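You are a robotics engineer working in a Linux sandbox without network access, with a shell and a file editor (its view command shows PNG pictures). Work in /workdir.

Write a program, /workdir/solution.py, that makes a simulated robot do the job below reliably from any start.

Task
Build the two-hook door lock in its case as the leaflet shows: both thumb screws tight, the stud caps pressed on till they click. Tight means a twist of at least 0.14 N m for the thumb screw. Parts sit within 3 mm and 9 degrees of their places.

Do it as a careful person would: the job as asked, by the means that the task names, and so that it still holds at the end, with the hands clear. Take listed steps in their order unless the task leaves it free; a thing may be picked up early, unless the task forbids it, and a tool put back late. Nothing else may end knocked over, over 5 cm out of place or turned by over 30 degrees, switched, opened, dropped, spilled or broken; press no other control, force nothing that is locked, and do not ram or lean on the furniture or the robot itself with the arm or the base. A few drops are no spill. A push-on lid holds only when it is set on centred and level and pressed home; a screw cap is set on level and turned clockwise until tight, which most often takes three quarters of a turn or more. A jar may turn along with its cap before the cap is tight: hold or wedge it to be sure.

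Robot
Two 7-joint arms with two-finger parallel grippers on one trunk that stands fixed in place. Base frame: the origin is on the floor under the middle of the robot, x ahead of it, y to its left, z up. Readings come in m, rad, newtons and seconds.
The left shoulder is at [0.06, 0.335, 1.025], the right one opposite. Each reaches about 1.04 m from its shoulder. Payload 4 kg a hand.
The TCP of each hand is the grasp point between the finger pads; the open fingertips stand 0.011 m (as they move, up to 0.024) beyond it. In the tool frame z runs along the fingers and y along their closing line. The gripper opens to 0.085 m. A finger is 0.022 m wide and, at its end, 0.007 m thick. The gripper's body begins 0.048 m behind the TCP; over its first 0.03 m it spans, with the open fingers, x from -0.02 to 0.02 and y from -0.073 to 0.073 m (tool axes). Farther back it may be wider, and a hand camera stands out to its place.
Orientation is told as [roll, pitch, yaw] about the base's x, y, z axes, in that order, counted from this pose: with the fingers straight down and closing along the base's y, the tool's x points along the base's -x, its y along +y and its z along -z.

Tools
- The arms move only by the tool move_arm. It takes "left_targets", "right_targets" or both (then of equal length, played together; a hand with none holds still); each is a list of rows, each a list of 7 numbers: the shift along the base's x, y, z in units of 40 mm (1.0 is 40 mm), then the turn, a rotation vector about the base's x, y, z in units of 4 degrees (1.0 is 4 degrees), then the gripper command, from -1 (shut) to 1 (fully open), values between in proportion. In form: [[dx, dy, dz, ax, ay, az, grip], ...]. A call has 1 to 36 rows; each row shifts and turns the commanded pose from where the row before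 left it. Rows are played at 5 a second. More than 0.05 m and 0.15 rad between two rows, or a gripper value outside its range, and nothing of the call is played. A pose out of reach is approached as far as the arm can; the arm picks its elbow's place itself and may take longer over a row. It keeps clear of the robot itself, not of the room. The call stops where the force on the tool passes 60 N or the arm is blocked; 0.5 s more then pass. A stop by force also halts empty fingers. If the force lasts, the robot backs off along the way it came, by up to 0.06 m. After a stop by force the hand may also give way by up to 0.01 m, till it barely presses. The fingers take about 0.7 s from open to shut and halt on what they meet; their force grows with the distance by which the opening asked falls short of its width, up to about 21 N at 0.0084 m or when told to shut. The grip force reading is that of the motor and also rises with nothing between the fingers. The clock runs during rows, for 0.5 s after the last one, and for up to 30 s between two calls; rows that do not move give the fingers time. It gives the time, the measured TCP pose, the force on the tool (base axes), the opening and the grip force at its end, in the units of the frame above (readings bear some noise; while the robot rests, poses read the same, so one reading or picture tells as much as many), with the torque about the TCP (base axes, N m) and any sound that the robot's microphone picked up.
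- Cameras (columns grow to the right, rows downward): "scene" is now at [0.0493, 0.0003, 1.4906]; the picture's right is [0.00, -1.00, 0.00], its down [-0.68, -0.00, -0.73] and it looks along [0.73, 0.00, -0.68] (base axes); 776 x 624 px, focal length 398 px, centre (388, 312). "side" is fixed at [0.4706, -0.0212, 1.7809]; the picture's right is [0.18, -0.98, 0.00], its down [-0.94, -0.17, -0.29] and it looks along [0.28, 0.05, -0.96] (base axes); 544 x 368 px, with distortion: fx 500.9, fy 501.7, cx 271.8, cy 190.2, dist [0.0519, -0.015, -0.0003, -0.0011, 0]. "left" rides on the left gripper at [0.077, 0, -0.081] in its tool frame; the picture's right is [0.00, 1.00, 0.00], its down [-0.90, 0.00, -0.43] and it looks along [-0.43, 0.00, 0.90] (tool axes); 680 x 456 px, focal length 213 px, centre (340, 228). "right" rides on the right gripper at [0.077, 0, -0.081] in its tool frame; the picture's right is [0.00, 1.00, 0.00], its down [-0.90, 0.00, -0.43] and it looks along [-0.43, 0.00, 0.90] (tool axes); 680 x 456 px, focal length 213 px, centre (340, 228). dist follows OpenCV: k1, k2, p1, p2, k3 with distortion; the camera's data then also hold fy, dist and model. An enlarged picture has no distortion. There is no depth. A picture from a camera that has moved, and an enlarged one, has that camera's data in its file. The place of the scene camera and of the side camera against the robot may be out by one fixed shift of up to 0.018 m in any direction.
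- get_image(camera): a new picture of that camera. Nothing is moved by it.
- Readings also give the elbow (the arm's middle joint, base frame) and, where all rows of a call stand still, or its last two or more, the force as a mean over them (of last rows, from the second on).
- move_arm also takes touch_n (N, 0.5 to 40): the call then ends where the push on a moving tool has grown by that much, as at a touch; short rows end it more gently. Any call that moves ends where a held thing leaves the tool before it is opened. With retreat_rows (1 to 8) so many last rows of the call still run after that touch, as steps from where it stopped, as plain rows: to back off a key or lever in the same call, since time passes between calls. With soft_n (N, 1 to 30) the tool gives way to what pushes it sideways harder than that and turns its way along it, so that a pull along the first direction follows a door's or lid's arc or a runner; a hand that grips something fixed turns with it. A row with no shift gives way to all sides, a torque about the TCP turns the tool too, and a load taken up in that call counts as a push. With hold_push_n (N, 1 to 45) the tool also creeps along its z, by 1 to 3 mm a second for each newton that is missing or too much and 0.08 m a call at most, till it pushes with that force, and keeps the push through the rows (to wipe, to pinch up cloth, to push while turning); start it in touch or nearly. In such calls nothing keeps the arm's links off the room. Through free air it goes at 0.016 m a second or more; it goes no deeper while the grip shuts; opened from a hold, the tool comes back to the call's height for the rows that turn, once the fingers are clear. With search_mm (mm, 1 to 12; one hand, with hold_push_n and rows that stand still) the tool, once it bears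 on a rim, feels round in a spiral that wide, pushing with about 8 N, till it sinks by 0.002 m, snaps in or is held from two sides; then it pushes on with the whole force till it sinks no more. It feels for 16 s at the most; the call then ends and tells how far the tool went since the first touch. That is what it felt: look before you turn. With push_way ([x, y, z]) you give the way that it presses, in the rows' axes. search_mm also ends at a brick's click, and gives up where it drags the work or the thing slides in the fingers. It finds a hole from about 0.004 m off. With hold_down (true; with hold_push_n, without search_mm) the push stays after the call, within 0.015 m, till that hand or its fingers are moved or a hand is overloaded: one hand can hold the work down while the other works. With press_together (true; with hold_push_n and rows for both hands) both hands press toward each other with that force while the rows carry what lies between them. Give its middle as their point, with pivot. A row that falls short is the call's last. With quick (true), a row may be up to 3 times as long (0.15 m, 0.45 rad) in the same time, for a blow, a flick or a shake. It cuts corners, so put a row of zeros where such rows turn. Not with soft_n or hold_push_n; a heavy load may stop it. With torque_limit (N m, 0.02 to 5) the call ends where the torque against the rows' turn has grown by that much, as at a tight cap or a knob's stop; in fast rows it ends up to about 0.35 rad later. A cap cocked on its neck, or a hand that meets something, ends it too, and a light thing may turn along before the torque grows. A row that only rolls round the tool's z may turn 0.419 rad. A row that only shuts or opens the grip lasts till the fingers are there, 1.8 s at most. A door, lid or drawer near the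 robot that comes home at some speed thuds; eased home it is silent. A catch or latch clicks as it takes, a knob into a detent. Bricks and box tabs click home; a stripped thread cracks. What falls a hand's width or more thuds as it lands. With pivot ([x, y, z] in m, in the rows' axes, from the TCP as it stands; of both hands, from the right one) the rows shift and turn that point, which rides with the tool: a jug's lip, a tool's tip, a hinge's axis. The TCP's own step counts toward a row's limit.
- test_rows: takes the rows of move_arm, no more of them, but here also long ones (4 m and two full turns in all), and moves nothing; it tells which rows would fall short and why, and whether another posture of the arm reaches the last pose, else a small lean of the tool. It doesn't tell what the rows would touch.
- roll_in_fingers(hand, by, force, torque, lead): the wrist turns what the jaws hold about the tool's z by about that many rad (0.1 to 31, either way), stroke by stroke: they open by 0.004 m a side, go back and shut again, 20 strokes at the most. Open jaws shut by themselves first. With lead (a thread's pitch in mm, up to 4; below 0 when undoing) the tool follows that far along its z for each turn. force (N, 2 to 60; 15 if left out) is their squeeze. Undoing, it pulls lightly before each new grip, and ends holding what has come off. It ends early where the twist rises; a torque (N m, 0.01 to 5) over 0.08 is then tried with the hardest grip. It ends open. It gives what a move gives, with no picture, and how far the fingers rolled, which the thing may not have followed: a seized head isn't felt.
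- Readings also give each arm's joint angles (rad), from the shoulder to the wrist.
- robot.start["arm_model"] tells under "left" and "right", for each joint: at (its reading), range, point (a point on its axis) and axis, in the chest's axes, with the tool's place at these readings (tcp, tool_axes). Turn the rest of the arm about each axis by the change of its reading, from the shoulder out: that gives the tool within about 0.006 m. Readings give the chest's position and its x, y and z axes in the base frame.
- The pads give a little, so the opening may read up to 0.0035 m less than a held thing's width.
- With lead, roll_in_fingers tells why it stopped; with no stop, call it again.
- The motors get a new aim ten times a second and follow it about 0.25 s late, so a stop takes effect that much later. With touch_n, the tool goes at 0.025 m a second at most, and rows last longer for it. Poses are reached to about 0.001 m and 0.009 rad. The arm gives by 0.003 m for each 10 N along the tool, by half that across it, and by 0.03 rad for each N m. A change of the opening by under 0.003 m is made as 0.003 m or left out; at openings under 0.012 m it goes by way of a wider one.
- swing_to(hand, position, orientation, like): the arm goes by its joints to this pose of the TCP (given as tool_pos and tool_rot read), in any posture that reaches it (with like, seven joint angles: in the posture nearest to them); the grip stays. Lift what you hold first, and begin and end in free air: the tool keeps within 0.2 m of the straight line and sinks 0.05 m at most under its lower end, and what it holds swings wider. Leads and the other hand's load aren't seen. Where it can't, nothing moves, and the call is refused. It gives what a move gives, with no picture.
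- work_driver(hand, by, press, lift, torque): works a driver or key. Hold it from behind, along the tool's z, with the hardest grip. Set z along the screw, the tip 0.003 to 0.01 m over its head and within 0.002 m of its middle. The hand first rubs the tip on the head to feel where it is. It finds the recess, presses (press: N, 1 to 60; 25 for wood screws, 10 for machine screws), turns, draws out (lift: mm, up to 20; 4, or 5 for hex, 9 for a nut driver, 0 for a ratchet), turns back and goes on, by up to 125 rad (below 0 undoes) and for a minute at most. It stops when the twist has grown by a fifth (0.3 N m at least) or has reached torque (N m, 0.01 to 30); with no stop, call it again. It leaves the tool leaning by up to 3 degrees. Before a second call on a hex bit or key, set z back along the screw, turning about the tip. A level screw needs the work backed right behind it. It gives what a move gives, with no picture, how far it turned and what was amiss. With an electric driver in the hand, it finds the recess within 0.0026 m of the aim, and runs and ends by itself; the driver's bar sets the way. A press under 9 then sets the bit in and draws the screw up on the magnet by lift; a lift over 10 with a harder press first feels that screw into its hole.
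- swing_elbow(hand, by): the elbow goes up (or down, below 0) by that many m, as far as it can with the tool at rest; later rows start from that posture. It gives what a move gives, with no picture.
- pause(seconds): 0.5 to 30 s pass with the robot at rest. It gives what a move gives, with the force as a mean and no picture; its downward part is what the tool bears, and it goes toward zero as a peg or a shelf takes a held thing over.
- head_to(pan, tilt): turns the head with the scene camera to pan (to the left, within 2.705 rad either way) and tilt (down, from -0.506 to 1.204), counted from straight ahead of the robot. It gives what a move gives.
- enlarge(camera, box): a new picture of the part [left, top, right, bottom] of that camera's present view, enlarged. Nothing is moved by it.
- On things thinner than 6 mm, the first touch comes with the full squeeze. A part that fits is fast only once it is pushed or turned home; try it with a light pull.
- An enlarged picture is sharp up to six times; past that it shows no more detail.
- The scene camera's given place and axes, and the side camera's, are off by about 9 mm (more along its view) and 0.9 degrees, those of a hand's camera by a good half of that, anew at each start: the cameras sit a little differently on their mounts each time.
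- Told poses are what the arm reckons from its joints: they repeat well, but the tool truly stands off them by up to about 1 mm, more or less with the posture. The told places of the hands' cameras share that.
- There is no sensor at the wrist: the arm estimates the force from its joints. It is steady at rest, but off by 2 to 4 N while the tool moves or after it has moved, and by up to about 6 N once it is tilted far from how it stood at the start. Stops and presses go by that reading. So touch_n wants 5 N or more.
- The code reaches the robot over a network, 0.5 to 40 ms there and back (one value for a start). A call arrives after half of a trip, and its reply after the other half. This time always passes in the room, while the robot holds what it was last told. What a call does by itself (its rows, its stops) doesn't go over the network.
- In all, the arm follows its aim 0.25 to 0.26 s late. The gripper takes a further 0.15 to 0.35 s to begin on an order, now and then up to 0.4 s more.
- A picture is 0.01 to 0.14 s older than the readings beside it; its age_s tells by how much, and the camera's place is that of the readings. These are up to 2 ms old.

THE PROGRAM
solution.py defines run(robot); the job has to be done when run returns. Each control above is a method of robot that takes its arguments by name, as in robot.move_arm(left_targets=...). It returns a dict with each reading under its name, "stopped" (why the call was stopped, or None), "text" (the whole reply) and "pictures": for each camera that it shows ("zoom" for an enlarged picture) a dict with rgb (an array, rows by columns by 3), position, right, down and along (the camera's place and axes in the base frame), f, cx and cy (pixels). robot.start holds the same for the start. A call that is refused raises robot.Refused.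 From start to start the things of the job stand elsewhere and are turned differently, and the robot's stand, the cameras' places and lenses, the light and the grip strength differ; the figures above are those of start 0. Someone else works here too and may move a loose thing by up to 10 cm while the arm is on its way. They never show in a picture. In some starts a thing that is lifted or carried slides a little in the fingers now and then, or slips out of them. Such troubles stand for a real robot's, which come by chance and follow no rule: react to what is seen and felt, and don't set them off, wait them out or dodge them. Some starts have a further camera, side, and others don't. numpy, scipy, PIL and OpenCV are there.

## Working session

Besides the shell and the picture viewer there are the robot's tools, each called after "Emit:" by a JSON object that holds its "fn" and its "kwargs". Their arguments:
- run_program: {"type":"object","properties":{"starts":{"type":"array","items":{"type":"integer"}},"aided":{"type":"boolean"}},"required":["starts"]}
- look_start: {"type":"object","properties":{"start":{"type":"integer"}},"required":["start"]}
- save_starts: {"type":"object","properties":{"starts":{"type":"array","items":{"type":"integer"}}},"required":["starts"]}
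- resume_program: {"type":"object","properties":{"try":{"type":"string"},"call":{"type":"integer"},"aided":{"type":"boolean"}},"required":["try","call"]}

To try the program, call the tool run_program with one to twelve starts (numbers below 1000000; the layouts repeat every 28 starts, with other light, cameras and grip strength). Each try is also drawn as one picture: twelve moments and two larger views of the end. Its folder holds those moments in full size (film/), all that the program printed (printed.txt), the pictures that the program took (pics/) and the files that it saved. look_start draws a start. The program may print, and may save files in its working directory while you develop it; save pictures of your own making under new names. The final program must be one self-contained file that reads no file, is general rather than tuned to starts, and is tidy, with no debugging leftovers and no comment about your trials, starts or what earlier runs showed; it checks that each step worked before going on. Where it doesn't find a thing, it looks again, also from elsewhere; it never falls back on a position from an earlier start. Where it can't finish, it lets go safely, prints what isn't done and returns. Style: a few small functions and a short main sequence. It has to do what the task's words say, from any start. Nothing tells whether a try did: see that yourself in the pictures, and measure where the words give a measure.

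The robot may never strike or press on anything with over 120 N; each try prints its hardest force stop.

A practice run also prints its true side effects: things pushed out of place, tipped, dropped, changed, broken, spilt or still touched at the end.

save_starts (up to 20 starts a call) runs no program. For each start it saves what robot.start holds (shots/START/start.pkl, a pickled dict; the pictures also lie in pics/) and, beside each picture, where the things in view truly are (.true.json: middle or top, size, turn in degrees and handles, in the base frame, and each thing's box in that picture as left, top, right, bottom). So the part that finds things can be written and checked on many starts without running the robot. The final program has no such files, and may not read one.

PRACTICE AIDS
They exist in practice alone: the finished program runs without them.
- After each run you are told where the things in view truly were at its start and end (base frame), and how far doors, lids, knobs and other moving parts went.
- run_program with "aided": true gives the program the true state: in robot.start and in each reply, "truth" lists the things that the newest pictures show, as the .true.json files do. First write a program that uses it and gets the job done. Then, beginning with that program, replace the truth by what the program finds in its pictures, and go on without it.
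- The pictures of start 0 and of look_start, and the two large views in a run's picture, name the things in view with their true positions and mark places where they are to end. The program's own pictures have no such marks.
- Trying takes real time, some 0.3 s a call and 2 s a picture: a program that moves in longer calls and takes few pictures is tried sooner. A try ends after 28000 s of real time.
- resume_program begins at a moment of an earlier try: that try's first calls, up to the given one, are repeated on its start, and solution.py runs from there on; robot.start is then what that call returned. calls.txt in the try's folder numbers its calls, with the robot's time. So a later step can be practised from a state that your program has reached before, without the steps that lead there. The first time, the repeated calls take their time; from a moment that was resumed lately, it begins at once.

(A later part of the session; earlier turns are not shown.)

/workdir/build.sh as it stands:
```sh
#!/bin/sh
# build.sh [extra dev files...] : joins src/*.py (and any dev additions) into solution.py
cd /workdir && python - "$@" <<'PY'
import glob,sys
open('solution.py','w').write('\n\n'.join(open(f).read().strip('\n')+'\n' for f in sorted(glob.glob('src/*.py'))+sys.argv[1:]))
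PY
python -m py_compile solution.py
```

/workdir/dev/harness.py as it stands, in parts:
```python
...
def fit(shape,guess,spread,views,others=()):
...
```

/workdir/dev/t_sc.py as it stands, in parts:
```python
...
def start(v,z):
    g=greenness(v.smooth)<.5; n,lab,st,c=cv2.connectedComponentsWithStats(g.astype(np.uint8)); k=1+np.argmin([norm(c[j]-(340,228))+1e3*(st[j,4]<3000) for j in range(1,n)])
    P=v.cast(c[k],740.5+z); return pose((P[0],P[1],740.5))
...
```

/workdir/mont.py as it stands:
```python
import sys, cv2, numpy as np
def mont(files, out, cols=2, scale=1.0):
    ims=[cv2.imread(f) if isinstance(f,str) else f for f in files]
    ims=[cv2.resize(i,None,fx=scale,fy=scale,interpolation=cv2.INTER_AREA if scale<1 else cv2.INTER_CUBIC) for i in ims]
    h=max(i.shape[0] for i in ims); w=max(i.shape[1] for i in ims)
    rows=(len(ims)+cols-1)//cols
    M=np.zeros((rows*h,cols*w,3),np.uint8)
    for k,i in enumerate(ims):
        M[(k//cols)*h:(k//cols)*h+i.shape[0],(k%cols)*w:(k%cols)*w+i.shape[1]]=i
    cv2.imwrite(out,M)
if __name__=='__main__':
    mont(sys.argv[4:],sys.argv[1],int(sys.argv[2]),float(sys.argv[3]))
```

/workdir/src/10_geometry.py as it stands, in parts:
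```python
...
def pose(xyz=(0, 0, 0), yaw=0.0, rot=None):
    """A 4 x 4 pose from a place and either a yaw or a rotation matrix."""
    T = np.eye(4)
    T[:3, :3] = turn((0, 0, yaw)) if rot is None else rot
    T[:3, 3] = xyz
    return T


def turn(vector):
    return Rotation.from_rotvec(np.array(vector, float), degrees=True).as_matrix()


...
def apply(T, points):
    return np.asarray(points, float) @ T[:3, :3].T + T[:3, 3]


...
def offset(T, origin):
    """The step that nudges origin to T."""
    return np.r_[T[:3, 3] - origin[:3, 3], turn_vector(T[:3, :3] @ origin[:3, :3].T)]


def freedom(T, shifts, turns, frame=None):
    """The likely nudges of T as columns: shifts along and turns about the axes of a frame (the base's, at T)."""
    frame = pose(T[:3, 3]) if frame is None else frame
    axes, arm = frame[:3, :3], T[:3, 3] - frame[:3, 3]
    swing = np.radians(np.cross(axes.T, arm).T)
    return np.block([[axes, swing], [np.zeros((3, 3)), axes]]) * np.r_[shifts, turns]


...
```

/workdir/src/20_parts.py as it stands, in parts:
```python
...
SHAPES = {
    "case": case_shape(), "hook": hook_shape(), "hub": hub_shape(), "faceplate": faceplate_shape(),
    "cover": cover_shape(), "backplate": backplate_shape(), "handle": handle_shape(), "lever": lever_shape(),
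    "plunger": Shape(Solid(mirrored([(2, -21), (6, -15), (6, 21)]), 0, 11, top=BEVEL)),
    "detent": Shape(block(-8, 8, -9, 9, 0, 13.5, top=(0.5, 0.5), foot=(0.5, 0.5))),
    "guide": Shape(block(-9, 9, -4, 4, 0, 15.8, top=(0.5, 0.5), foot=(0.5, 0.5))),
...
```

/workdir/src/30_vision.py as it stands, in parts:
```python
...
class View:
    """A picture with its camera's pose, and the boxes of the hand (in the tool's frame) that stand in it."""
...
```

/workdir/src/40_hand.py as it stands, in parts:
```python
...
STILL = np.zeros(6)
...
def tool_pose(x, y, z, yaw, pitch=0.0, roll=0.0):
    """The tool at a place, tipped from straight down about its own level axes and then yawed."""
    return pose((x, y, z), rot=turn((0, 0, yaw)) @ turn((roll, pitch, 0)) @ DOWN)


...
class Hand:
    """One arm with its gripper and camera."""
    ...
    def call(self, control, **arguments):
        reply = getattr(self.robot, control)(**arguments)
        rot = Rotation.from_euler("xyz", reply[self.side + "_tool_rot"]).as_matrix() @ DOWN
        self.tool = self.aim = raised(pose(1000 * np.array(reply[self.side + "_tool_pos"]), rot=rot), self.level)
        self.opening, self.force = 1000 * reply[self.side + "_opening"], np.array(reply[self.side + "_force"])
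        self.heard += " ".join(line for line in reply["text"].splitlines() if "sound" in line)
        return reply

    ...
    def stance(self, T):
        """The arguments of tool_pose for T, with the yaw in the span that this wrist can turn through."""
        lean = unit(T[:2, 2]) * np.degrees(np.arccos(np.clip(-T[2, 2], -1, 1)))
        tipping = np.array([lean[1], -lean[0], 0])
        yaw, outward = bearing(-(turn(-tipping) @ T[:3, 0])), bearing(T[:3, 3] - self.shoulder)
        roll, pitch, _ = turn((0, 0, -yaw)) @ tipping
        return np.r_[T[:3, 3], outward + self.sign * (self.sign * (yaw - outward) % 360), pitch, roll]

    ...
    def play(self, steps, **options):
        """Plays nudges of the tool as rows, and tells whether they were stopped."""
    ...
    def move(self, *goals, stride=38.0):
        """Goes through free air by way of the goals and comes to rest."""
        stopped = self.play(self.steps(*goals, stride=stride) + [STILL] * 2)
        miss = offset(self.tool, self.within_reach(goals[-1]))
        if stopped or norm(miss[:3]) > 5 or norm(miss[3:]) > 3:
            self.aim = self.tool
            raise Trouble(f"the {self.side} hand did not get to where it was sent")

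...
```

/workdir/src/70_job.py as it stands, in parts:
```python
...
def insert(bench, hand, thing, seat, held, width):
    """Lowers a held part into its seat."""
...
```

View /workdir/tmp/m.png

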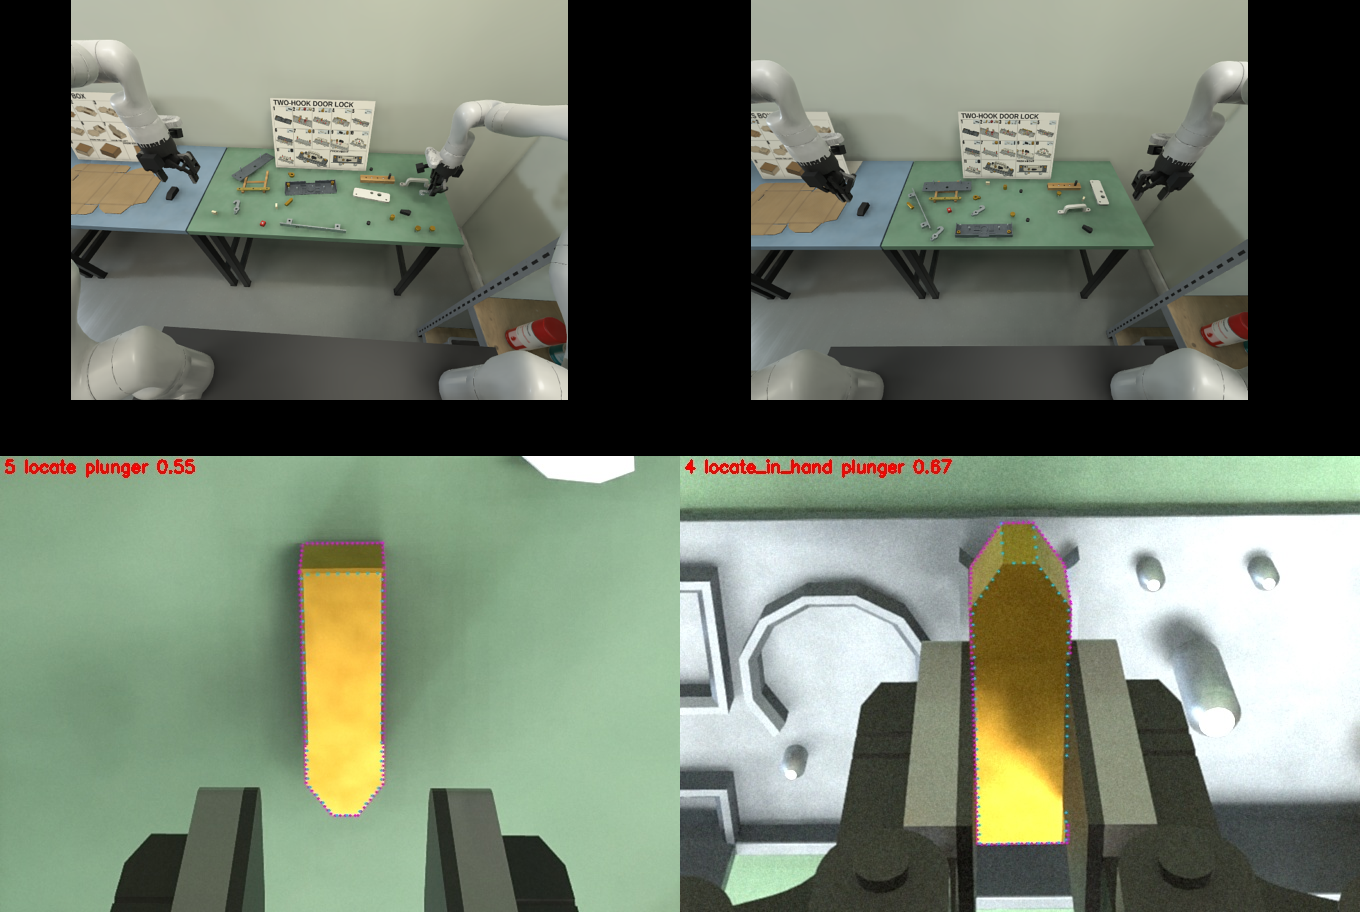

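```bash
cd /workdir && cat dev/lib.py && cat > dev/refit.py <<'E'
import sys,pickle,glob; sys.path.insert(0,'/workdir/dev')
from lib import *
def load(f):
    d=pickle.load(open(f,'rb')); rgb=cv2.imdecode(d['rgb'],1).astype(np.float32)/.7
    d['view']=View(rgb,d['f'],d['centre'],d['camera'],d['tool'],d['boxes']); d['others']=[(SHAPES[n],T) for n,T in d['others']]; d['shape']=SHAPES[d['name']]
    return d
if __name__=='__main__':
  for f in sorted(sum((glob.glob(a) for a in sys.argv[1:]),[])):
    d=load(f); g=d['found']
    r=fit(d['shape'],g,freedom(g,(1,1,2),(0.01,0.01,1),pose(apply(g,d['shape'].middle))),[d['view']],d['others'])
    print(f[5:],d['who'],d['name'],'loose z vs guess',offset(r.pose,d['guess']).round(2),round(r.support,2),'tool',d['tool'][:3,3].round())
E
python dev/refit.py 'runs/010_start2/f*.pkl' 'runs/010_start1/f*.pkl' 'runs/010_start4/f*.pkl' 'runs/009_start3/f*.pkl'; python - <<'E'
import pickle
d=pickle.load(open('/workdir/shots/3/start.pkl','rb'))
for j in d['arm_model']['right']['joints'] if 'joints' in d['arm_model']['right'] else d['arm_model']['right']: print(j)
E
```

```text
import sys,glob,pickle,json,time,os
sys.path.insert(0,'/workdir')
for f in sorted(glob.glob('/workdir/src/*.py')): exec(compile(open(f).read(),f,'exec'))
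from mont import mont
np.set_printoptions(suppress=True,linewidth=200,precision=2)
def told(p): return pose(np.array(p['position'])*1e3,rot=np.array([p['right'],p['down'],p['along']]).T)
def draw(v,items,im=None,r=12,others=()):
    im=v.rgb[:,:,::-1].clip(0,255).astype(np.uint8).copy() if im is None else im
    for shape,T in items:
        c=contour(shape,T,v,others,spacing=4,most=900)
        for u,o in zip(v.project(c.points),c.outline): cv2.circle(im,tuple(np.round(u*16).astype(int)),r,(255,0,255) if o else (255,200,0),-1,cv2.LINE_AA,4)
    return im
NAMES={'lock case':'case','lock hook':'hook','guide block':'guide','drive hub':'hub','strike plunger':'plunger','detent block':'detent','drive bar':'bar','faceplate':'faceplate','lock cover':'cover','square spindle':'spindle','backplate':'backplate','key cylinder':'cylinder','thumb lever':'lever','pull handle':'handle','thumb screw':'screw','stud cap':'cap'}
def truth_pose(t):
    k=NAMES[t['name']]; s=SHAPES[k]
    return k,pose(np.array(t['centre'])*1e3,t['yaw'])@pose(-s.middle)
def truth(k):
    out={}
    for f in glob.glob(f'/workdir/shots/{k%28}/pics/*.true.json'):
        for t in json.load(open(f))['things']:
            if t['name'] in NAMES: out[tuple(t['centre'])]=truth_pose(t)+(t['tilt'],)
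    return list(out.values())
009_start3/f001.pkl <genexpr> hook loose z vs guess [ 0.34 -1.17  0.31  0.   -0.    0.05] 0.7 tool [610.  -0. 809.]
009_start3/f002.pkl locate_in_hand hook loose z vs guess [-0.07 -0.03 -0.14 -0.36  0.69  0.12] 0.62 tool [ 651. -360.  810.]
009_start3/f003.pkl <genexpr> case loose z vs guess [ 1.06  0.23 -0.47 -0.   -0.    0.05] 0.64 tool [717.  86. 804.]
009_start3/f004.pkl locate_in_hand case loose z vs guess [ 0.24  0.03 -0.01  0.17 -0.2   0.09] 0.62 tool [601.  -1. 806.]
009_start3/f005.pkl <genexpr> plunger loose z vs guess [-0.29 -0.66 -0.42 -0.    0.   -0.32] 0.63 tool [634. 172. 813.]
009_start3/f006.pkl locate_in_hand plunger loose z vs guess [ 0.3   0.29  0.17 -0.31  0.77 -0.91] 0.68 tool [621. -26. 800.]
009_start3/f007.pkl locate_lock case loose z vs guess [ 0.04  0.22  0.13  0.08  0.08 -0.06] 0.59 tool [621. -26. 800.]
009_start3/f008.pkl locate_lock case loose z vs guess [-0.09 -0.13 -0.18  0.05  0.07  0.03] 0.61 tool [621. -27. 817.]
009_start3/f009.pkl fit_part plunger loose z vs guess [ 0.28  0.11 -0.74 -0.15  0.6   0.14] 0.55 tool [621. -27. 817.]
009_start3/f010.pkl fit_part plunger loose z vs guess [ 0.45  0.16 -0.41 -0.    0.    0.1 ] 0.55 tool [621. -27. 817.]
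009_start3/f011.pkl <genexpr> detent loose z vs guess [ 0.39 -1.76  1.55 -0.   -0.   -0.24] 0.88 tool [522. 256. 814.]
009_start3/f012.pkl locate_in_hand detent loose z vs guess [ 0.43  0.5   0.63  0.11 -0.11  0.09] 0.81 tool [606.  30. 799.]
009_start3/f013.pkl locate_lock case loose z vs guess [ 0.43 -0.03 -0.04 -0.24 -0.03  0.14] 0.69 tool [606.  30. 799.]
009_start3/f014.pkl locate_in_hand detent loose z vs guess [ 0.02  0.24 -1.05  0.13 -0.19  0.11] 0.79 tool [606.  29. 799.]
009_start3/f015.pkl locate_lock case loose z vs guess [-0.11  0.17 -0.16 -0.24  0.    0.14] 0.71 tool [606.  29. 799.]
009_start3/f016.pkl locate_lock case loose z vs guess [-0.15  0.06 -0.07 -0.22  0.   -0.11] 0.69 tool [606.  30. 819.]
009_start3/f017.pkl fit_part detent loose z vs guess [-0.06  0.22  2.03  0.09 -0.01  0.02] 0.77 tool [606.  30. 819.]
009_start3/f018.pkl fit_part detent loose z vs guess [-0.04  0.08  1.8   0.01 -0.   -0.02] 0.79 tool [606.  30. 819.]
009_start3/f019.pkl <genexpr> guide loose z vs guess [ 0.44 -1.28  1.    0.    0.    1.25] 0.78 tool [570. 453. 813.]
009_start3/f020.pkl locate_in_hand guide loose z vs guess [-0.5  -0.08  0.85  0.08 -0.19  0.01] 0.83 tool [594. -34. 814.]
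009_start3/f021.pkl locate_lock case loose z vs guess [-0.05 -0.51  0.37 -0.01 -0.16  0.02] 0.62 tool [594. -34. 814.]
009_start3/f022.pkl locate_in_hand guide loose z vs guess [-0.19 -0.04  0.35  0.03 -0.12  0.08] 0.83 tool [594. -34. 813.]
009_start3/f023.pkl locate_lock case loose z vs guess [ 0.29  0.24  0.1   0.03 -0.17 -0.14] 0.61 tool [594. -34. 813.]
009_start3/f024.pkl locate_in_hand guide loose z vs guess [-0.09 -0.01  0.12 -0.02  0.02  0.16] 0.83 tool [595. -35. 814.]
009_start3/f025.pkl locate_lock case loose z vs guess [-0.29 -0.01  0.13 -0.01 -0.22  0.03] 0.63 tool [595. -35. 814.]
010_start1/f001.pkl locate guide loose z vs guess [ 1.   -0.36  0.92 -0.    0.    0.88] 0.86 tool [600.  10. 812.]
010_start1/f002.pkl locate_in_hand guide loose z vs guess [-0.8  -0.85  0.01  0.4  -0.08  0.57] 0.74 tool [ 708. -380.  811.]
010_start1/f003.pkl locate faceplate loose z vs guess [-0.38  0.56  0.12  0.   -0.    0.11] 0.94 tool [511. -96. 809.]
010_start1/f004.pkl locate_in_hand faceplate loose z vs guess [-0.3  -0.08  0.01  0.28  0.08  0.01] 0.86 tool [658. 324. 809.]
010_start1/f005.pkl locate case loose z vs guess [ 0.27  0.43 -0.33 -0.   -0.   -0.04] 0.65 tool [689. -89. 806.]
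010_start1/f006.pkl locate_in_hand case loose z vs guess [ 0.09  0.18  0.01  0.34 -0.62 -0.27] 0.64 tool [549.  52. 807.]
010_start2/f001.pkl locate case loose z vs guess [ 1.15  0.13  0.31 -0.   -0.   -0.07] 0.61 tool [ 700. -151.  804.]
010_start2/f002.pkl locate_in_hand case loose z vs guess [ 0.05 -0.46  0.17  0.21 -0.18 -0.15] 0.58 tool [ 700. -150.  804.]
010_start2/f003.pkl locate plunger loose z vs guess [ 1.67 -0.78  0.83  0.   -0.    0.57] 0.71 tool [544.  62. 813.]
010_start2/f004.pkl locate_in_hand plunger loose z vs guess [ 0.27 -0.26  0.19  0.11  1.61  0.59] 0.69 tool [ 720. -178.  799.]
010_start2/f005.pkl locate_lock case loose z vs guess [0.15 0.24 1.05 0.1  0.07 0.1 ] 0.58 tool [ 720. -178.  799.]
010_start4/f001.pkl locate faceplate loose z vs guess [-1.36 -0.64  0.06 -0.    0.    0.05] 0.92 tool [ 571. -154.  812.]
010_start4/f002.pkl locate_in_hand faceplate loose z vs guess [ 0.22 -0.02 -0.23  0.02 -0.46 -0.06] 0.86 tool [ 635. -449.  812.]
010_start4/f003.pkl locate case loose z vs guess [-0.05  0.31 -0.52 -0.    0.   -0.06] 0.65 tool [ 700. -100.  806.]
010_start4/f004.pkl locate_in_hand case loose z vs guess [-0.11  0.15 -0.2   0.47 -0.25 -0.19] 0.62 tool [ 550. -129.  806.]
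010_start4/f005.pkl locate plunger loose z vs guess [ 0.38 -0.68 -0.02  0.    0.    0.38] 0.52 tool [602. 136. 812.]
at
range
point
axis
slides
tcp
tool_axes
```

```bash
cd /workdir && cat > dev/ex7.py <<'E'
np.set_printoptions(suppress=True,linewidth=200,precision=2)
def run(robot):
    out=open('log.txt','w')
    h=Hand(robot,'right',-1)
    def show(tag):
        r=robot.pause(seconds=0.5); print(tag,r['time_s'],h.stance(h.tool).round(1),np.array(r['right_joint angles']),np.array(r['right_elbow'])*1000,r['right joints allow a turn about the tool\'s z of'] if 0 else [l[-18:] for l in r['text'].splitlines() if 'right joints allow' in l],file=out,flush=True)
    m=robot.start['arm_model']['right']; print(m['range'],file=out)
    show('home')
    h.move(tool_pose(610,0,850,-180)); show('mid')
    h.move(tool_pose(610,0,850,-270)); show('-270 slow')
    h.move(tool_pose(610,0,850,-90)); show('-90 slow')
    for tilt in (0,0.5,1,2,4):
        try:
            ax=turn((tilt,0,0))@np.array([0,0,1.])
            h.play([np.r_[0,0,0,-22.5*ax]]*8+[STILL]*2); show(f'-270 fast {tilt}')
            h.play([np.r_[0,0,0,22.5*ax]]*8+[STILL]*2); show(f'-90 fast {tilt}')
        except robot.Refused as e: print('refused',tilt,e,file=out)
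    h.move(tool_pose(610,0,850,-270)); show('-270 slow')
    h.move(tool_pose(610,-200,850,-90)); show('-90 combined')
    h.call('swing_elbow',hand='right',by=0.2); show('elbow up')
    h.move(tool_pose(610,0,850,-270)); show('-270 combined')
    h.call('swing_elbow',hand='right',by=0.2); show('elbow up')
    h.move(tool_pose(610,-350,850,-270)); show('shift')
    h.move(tool_pose(610,0,850,-270)); show('shift')
    h.move(tool_pose(610,0,850,-270,30)); show('tilt')
    h.move(tool_pose(610,0,850,-270,-30)); show('tilt')
    h.move(tool_pose(610,0,850,-270,0)); show('untilt')
E
./build.sh dev/ex7.py
```

```text
(no output)
```

Emit:
{"fn": "run_program", "kwargs": {"starts": [3]}}

```text
start 3: the program ran to its end; ended at 109 s after 48 calls; force stops 0; side effects: none; picture: runs/011_start3/film.png
truly, at the start (base frame, m): lock case middle [0.718, 0.086, 0.754], turned -83.0 degrees; lock hook middle [0.617, -0.013, 0.748], turned 6.0 degrees; guide block middle [0.563, 0.454, 0.748], turned -103.0 degrees; lock hook middle [0.598, 0.379, 0.748], turned 93.0 degrees; guide block middle [0.609, 0.216, 0.748], turned 11.0 degrees; drive hub middle [0.798, 0.183, 0.748], turned -37.0 degrees; strike plunger middle [0.636, 0.169, 0.745], turned 57.0 degrees; detent block middle [0.523, 0.253, 0.747], turned -108.0 degrees; drive bar middle [0.692, 0.329, 0.753], turned -86.0 degrees; faceplate middle [0.527, 0.062, 0.749], turned -94.0 degrees; lock cover middle [0.84, 0.362, 0.762], turned -32.0 degrees; square spindle middle [0.785, -0.255, 0.765], turned -90.0 degrees; backplate middle [0.693, -0.172, 0.744], turned 79.0 degrees; key cylinder middle [0.578, -0.242, 0.751], turned -153.0 degrees; thumb lever middle [0.608, -0.299, 0.748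], turned 78.0 degrees; pull handle middle [0.764, -0.373, 0.761], turned -91.0 degrees
truly, at the end (base frame, m): lock case middle [0.718, 0.086, 0.754], turned -83.0 degrees; lock hook middle [0.617, -0.013, 0.748], turned 6.0 degrees; guide block middle [0.563, 0.454, 0.748], turned -103.0 degrees; lock hook middle [0.598, 0.379, 0.748], turned 93.0 degrees; guide block middle [0.609, 0.216, 0.748], turned 11.0 degrees; drive hub middle [0.798, 0.183, 0.748], turned -37.0 degrees; strike plunger middle [0.636, 0.169, 0.745], turned 57.0 degrees; detent block middle [0.523, 0.253, 0.747], turned -108.0 degrees; drive bar middle [0.692, 0.329, 0.753], turned -86.0 degrees; faceplate middle [0.527, 0.062, 0.749], turned -94.0 degrees; lock cover middle [0.84, 0.362, 0.762], turned -32.0 degrees; square spindle middle [0.785, -0.255, 0.765], turned -90.0 degrees; backplate middle [0.693, -0.172, 0.744], turned 79.0 degrees; key cylinder middle [0.578, -0.242, 0.751], turned -153.0 degrees; thumb lever middle [0.608, -0.299, 0.748], turned 78.0 degrees; pull handle middle [0.764, -0.373, 0.761], turned -91.0 degrees
```

```bash
cd /workdir && cat runs/011_start3/log.txt
```

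```text
[[-3.05433, 3.05433], [-2.19911, 2.19911], [-3.05433, 3.05433], [0.03491, 2.53073], [-3.05433, 3.05433], [-2.04204, 2.04204], [-3.05433, 3.05433]]
home 8.7 [ 500.1 -449.5  999.8 -180.1    0.1   -0. ] [-0.47  0.41 -0.29  1.51  0.12  1.23  0.16] [ 205.  -410.  1412.1] []
mid 13.2 [ 610.7    0.2  850.6 -180.1    0.     0. ] [ 0.43  0.98 -0.28  0.94  0.25  1.24 -0.67] [ 380.  -189.9 1259.9] []
-270 slow 17.5 [ 610.5    0.1  850.6 -270.    -0.2    0.2] [ 0.55  0.96  0.04  0.95 -0.04  1.23 -2.08] [ 356.9 -153.  1265.2] []
-90 slow 24.2 [610.6   0.  850.3 -89.8  -0.1  -0.1] [ 0.32  1.04 -0.59  0.93  0.52  1.3   0.77] [ 403.9 -222.  1241. ] []
-270 fast 0 28.7 [ 610.8   -0.2  850.5 -269.6   -0.3   -0.2] [ 0.89  1.09  0.97  0.98 -0.84  1.41 -1.68] [ 303.   -44.1 1214.9] []
-90 fast 0 33.1 [610.5  -0.3 849.9 -89.7  -0.1  -0.1] [ 0.21  1.16 -1.01  0.92  0.9   1.43  0.61] [ 436. -258. 1199.] []
-270 fast 0.5 37.4 [ 610.3   -0.6  850.4 -269.8   -1.3   -0.2] [ 0.93  1.15  1.16  1.   -1.02  1.48 -1.61] [ 297.   -25.9 1192.9] []
-90 fast 0.5 41.6 [610.3  -0.7 850.  -90.   -0.3  -0.2] [ 0.2   1.17 -1.06  0.92  0.94  1.45  0.59] [ 439.  -260.  1192.9] []
-270 fast 1 45.8 [ 610.1   -0.5  850.1 -269.7   -2.1   -0.1] [ 0.93  1.14  1.15  1.02 -1.03  1.48 -1.6 ] [ 298.2  -27.  1195. ] []
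-90 fast 1 50.0 [610.6  -0.6 850.6 -89.7  -0.2  -0. ] [ 0.2   1.17 -1.06  0.92  0.95  1.45  0.6 ] [ 439.  -261.1 1194.1] []
-270 fast 2 54.2 [ 610.1    0.2  850.8 -270.    -4.3   -0.1] [ 0.92  1.13  1.13  1.04 -1.04  1.45 -1.57] [ 297.9  -31.1 1200.8] []
-90 fast 2 58.4 [610.6  -0.5 850.4 -90.   -0.3  -0.2] [ 0.2   1.17 -1.06  0.92  0.95  1.46  0.59] [ 438.9 -259.9 1193. ] []
-270 fast 4 62.5 [ 610.4   -0.3  850.1 -269.9   -7.9    0.1] [ 0.9   1.1   1.1   1.09 -1.07  1.42 -1.52] [ 300.9  -39.  1210. ] []
-90 fast 4 66.7 [611.   -0.5 850.2 -90.   -0.1   0.1] [ 0.2   1.17 -1.06  0.93  0.94  1.45  0.59] [ 438.9 -262.2 1194. ] []
-270 slow 73.4 [ 610.2    0.   850.9 -269.7   -0.2   -0.1] [ 0.34  1.02 -0.52  0.94  0.46  1.28 -2.34] [ 398.2 -216.9 1247.9] []
-90 combined 80.1 [ 610.5 -198.9  849.9  -89.7    0.     0.1] [-0.27  1.1  -1.18  1.31  1.    1.35  0.7 ] [ 415.9 -437.8 1222. ] []
elbow up 83.6 [ 610.4 -199.2  850.6  -89.7   -0.1    0. ] [ 0.09  0.81 -0.27  1.32  0.22  1.04  1.18] [ 361.1 -308.  1318. ] []
-270 combined 90.5 [ 610.6    0.8  850.7 -270.1   -0.1    0. ] [ 0.74  0.99  0.51  0.96 -0.44  1.28 -1.88] [ 325.9  -97.  1252.1] []
elbow up 92.5 [ 610.5    0.8  850.6 -270.1   -0.1    0. ] [ 0.69  0.98  0.38  0.96 -0.34  1.26 -1.93] [ 334.  -111.  1258.1] []
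shift 96.4 [ 609.8 -350.6  849.8 -270.1   -0.1    0. ] [ 0.17  0.77  0.37  1.41 -0.3   1.02 -1.3 ] [ 351.  -287.1 1325.9] []
shift 100.3 [ 610.1   -0.4  849.4 -270.1   -0.1    0.1] [ 0.69  0.98  0.38  0.96 -0.33  1.25 -1.93] [ 334.2 -111.9 1258.9] []
tilt 103.1 [ 600.4   -9.3  850.  -270.2   29.8   -0.2] [ 0.8   1.3   0.56  0.35 -0.1   1.83 -2.14] [ 347.9  -41.8 1132. ] []
tilt 106.6 [ 609.8   -0.4  849.8 -270.   -29.8    0.1] [ 0.33  0.86  0.05  1.32 -0.69  0.92 -1.45] [ 363.9 -230.1 1298.1] []
untilt 109.3 [ 609.5   -0.8  849.3 -270.    -0.2   -0.1] [ 0.69  0.97  0.37  0.97 -0.32  1.24 -1.93] [ 333.2 -114.  1260.9] []
```

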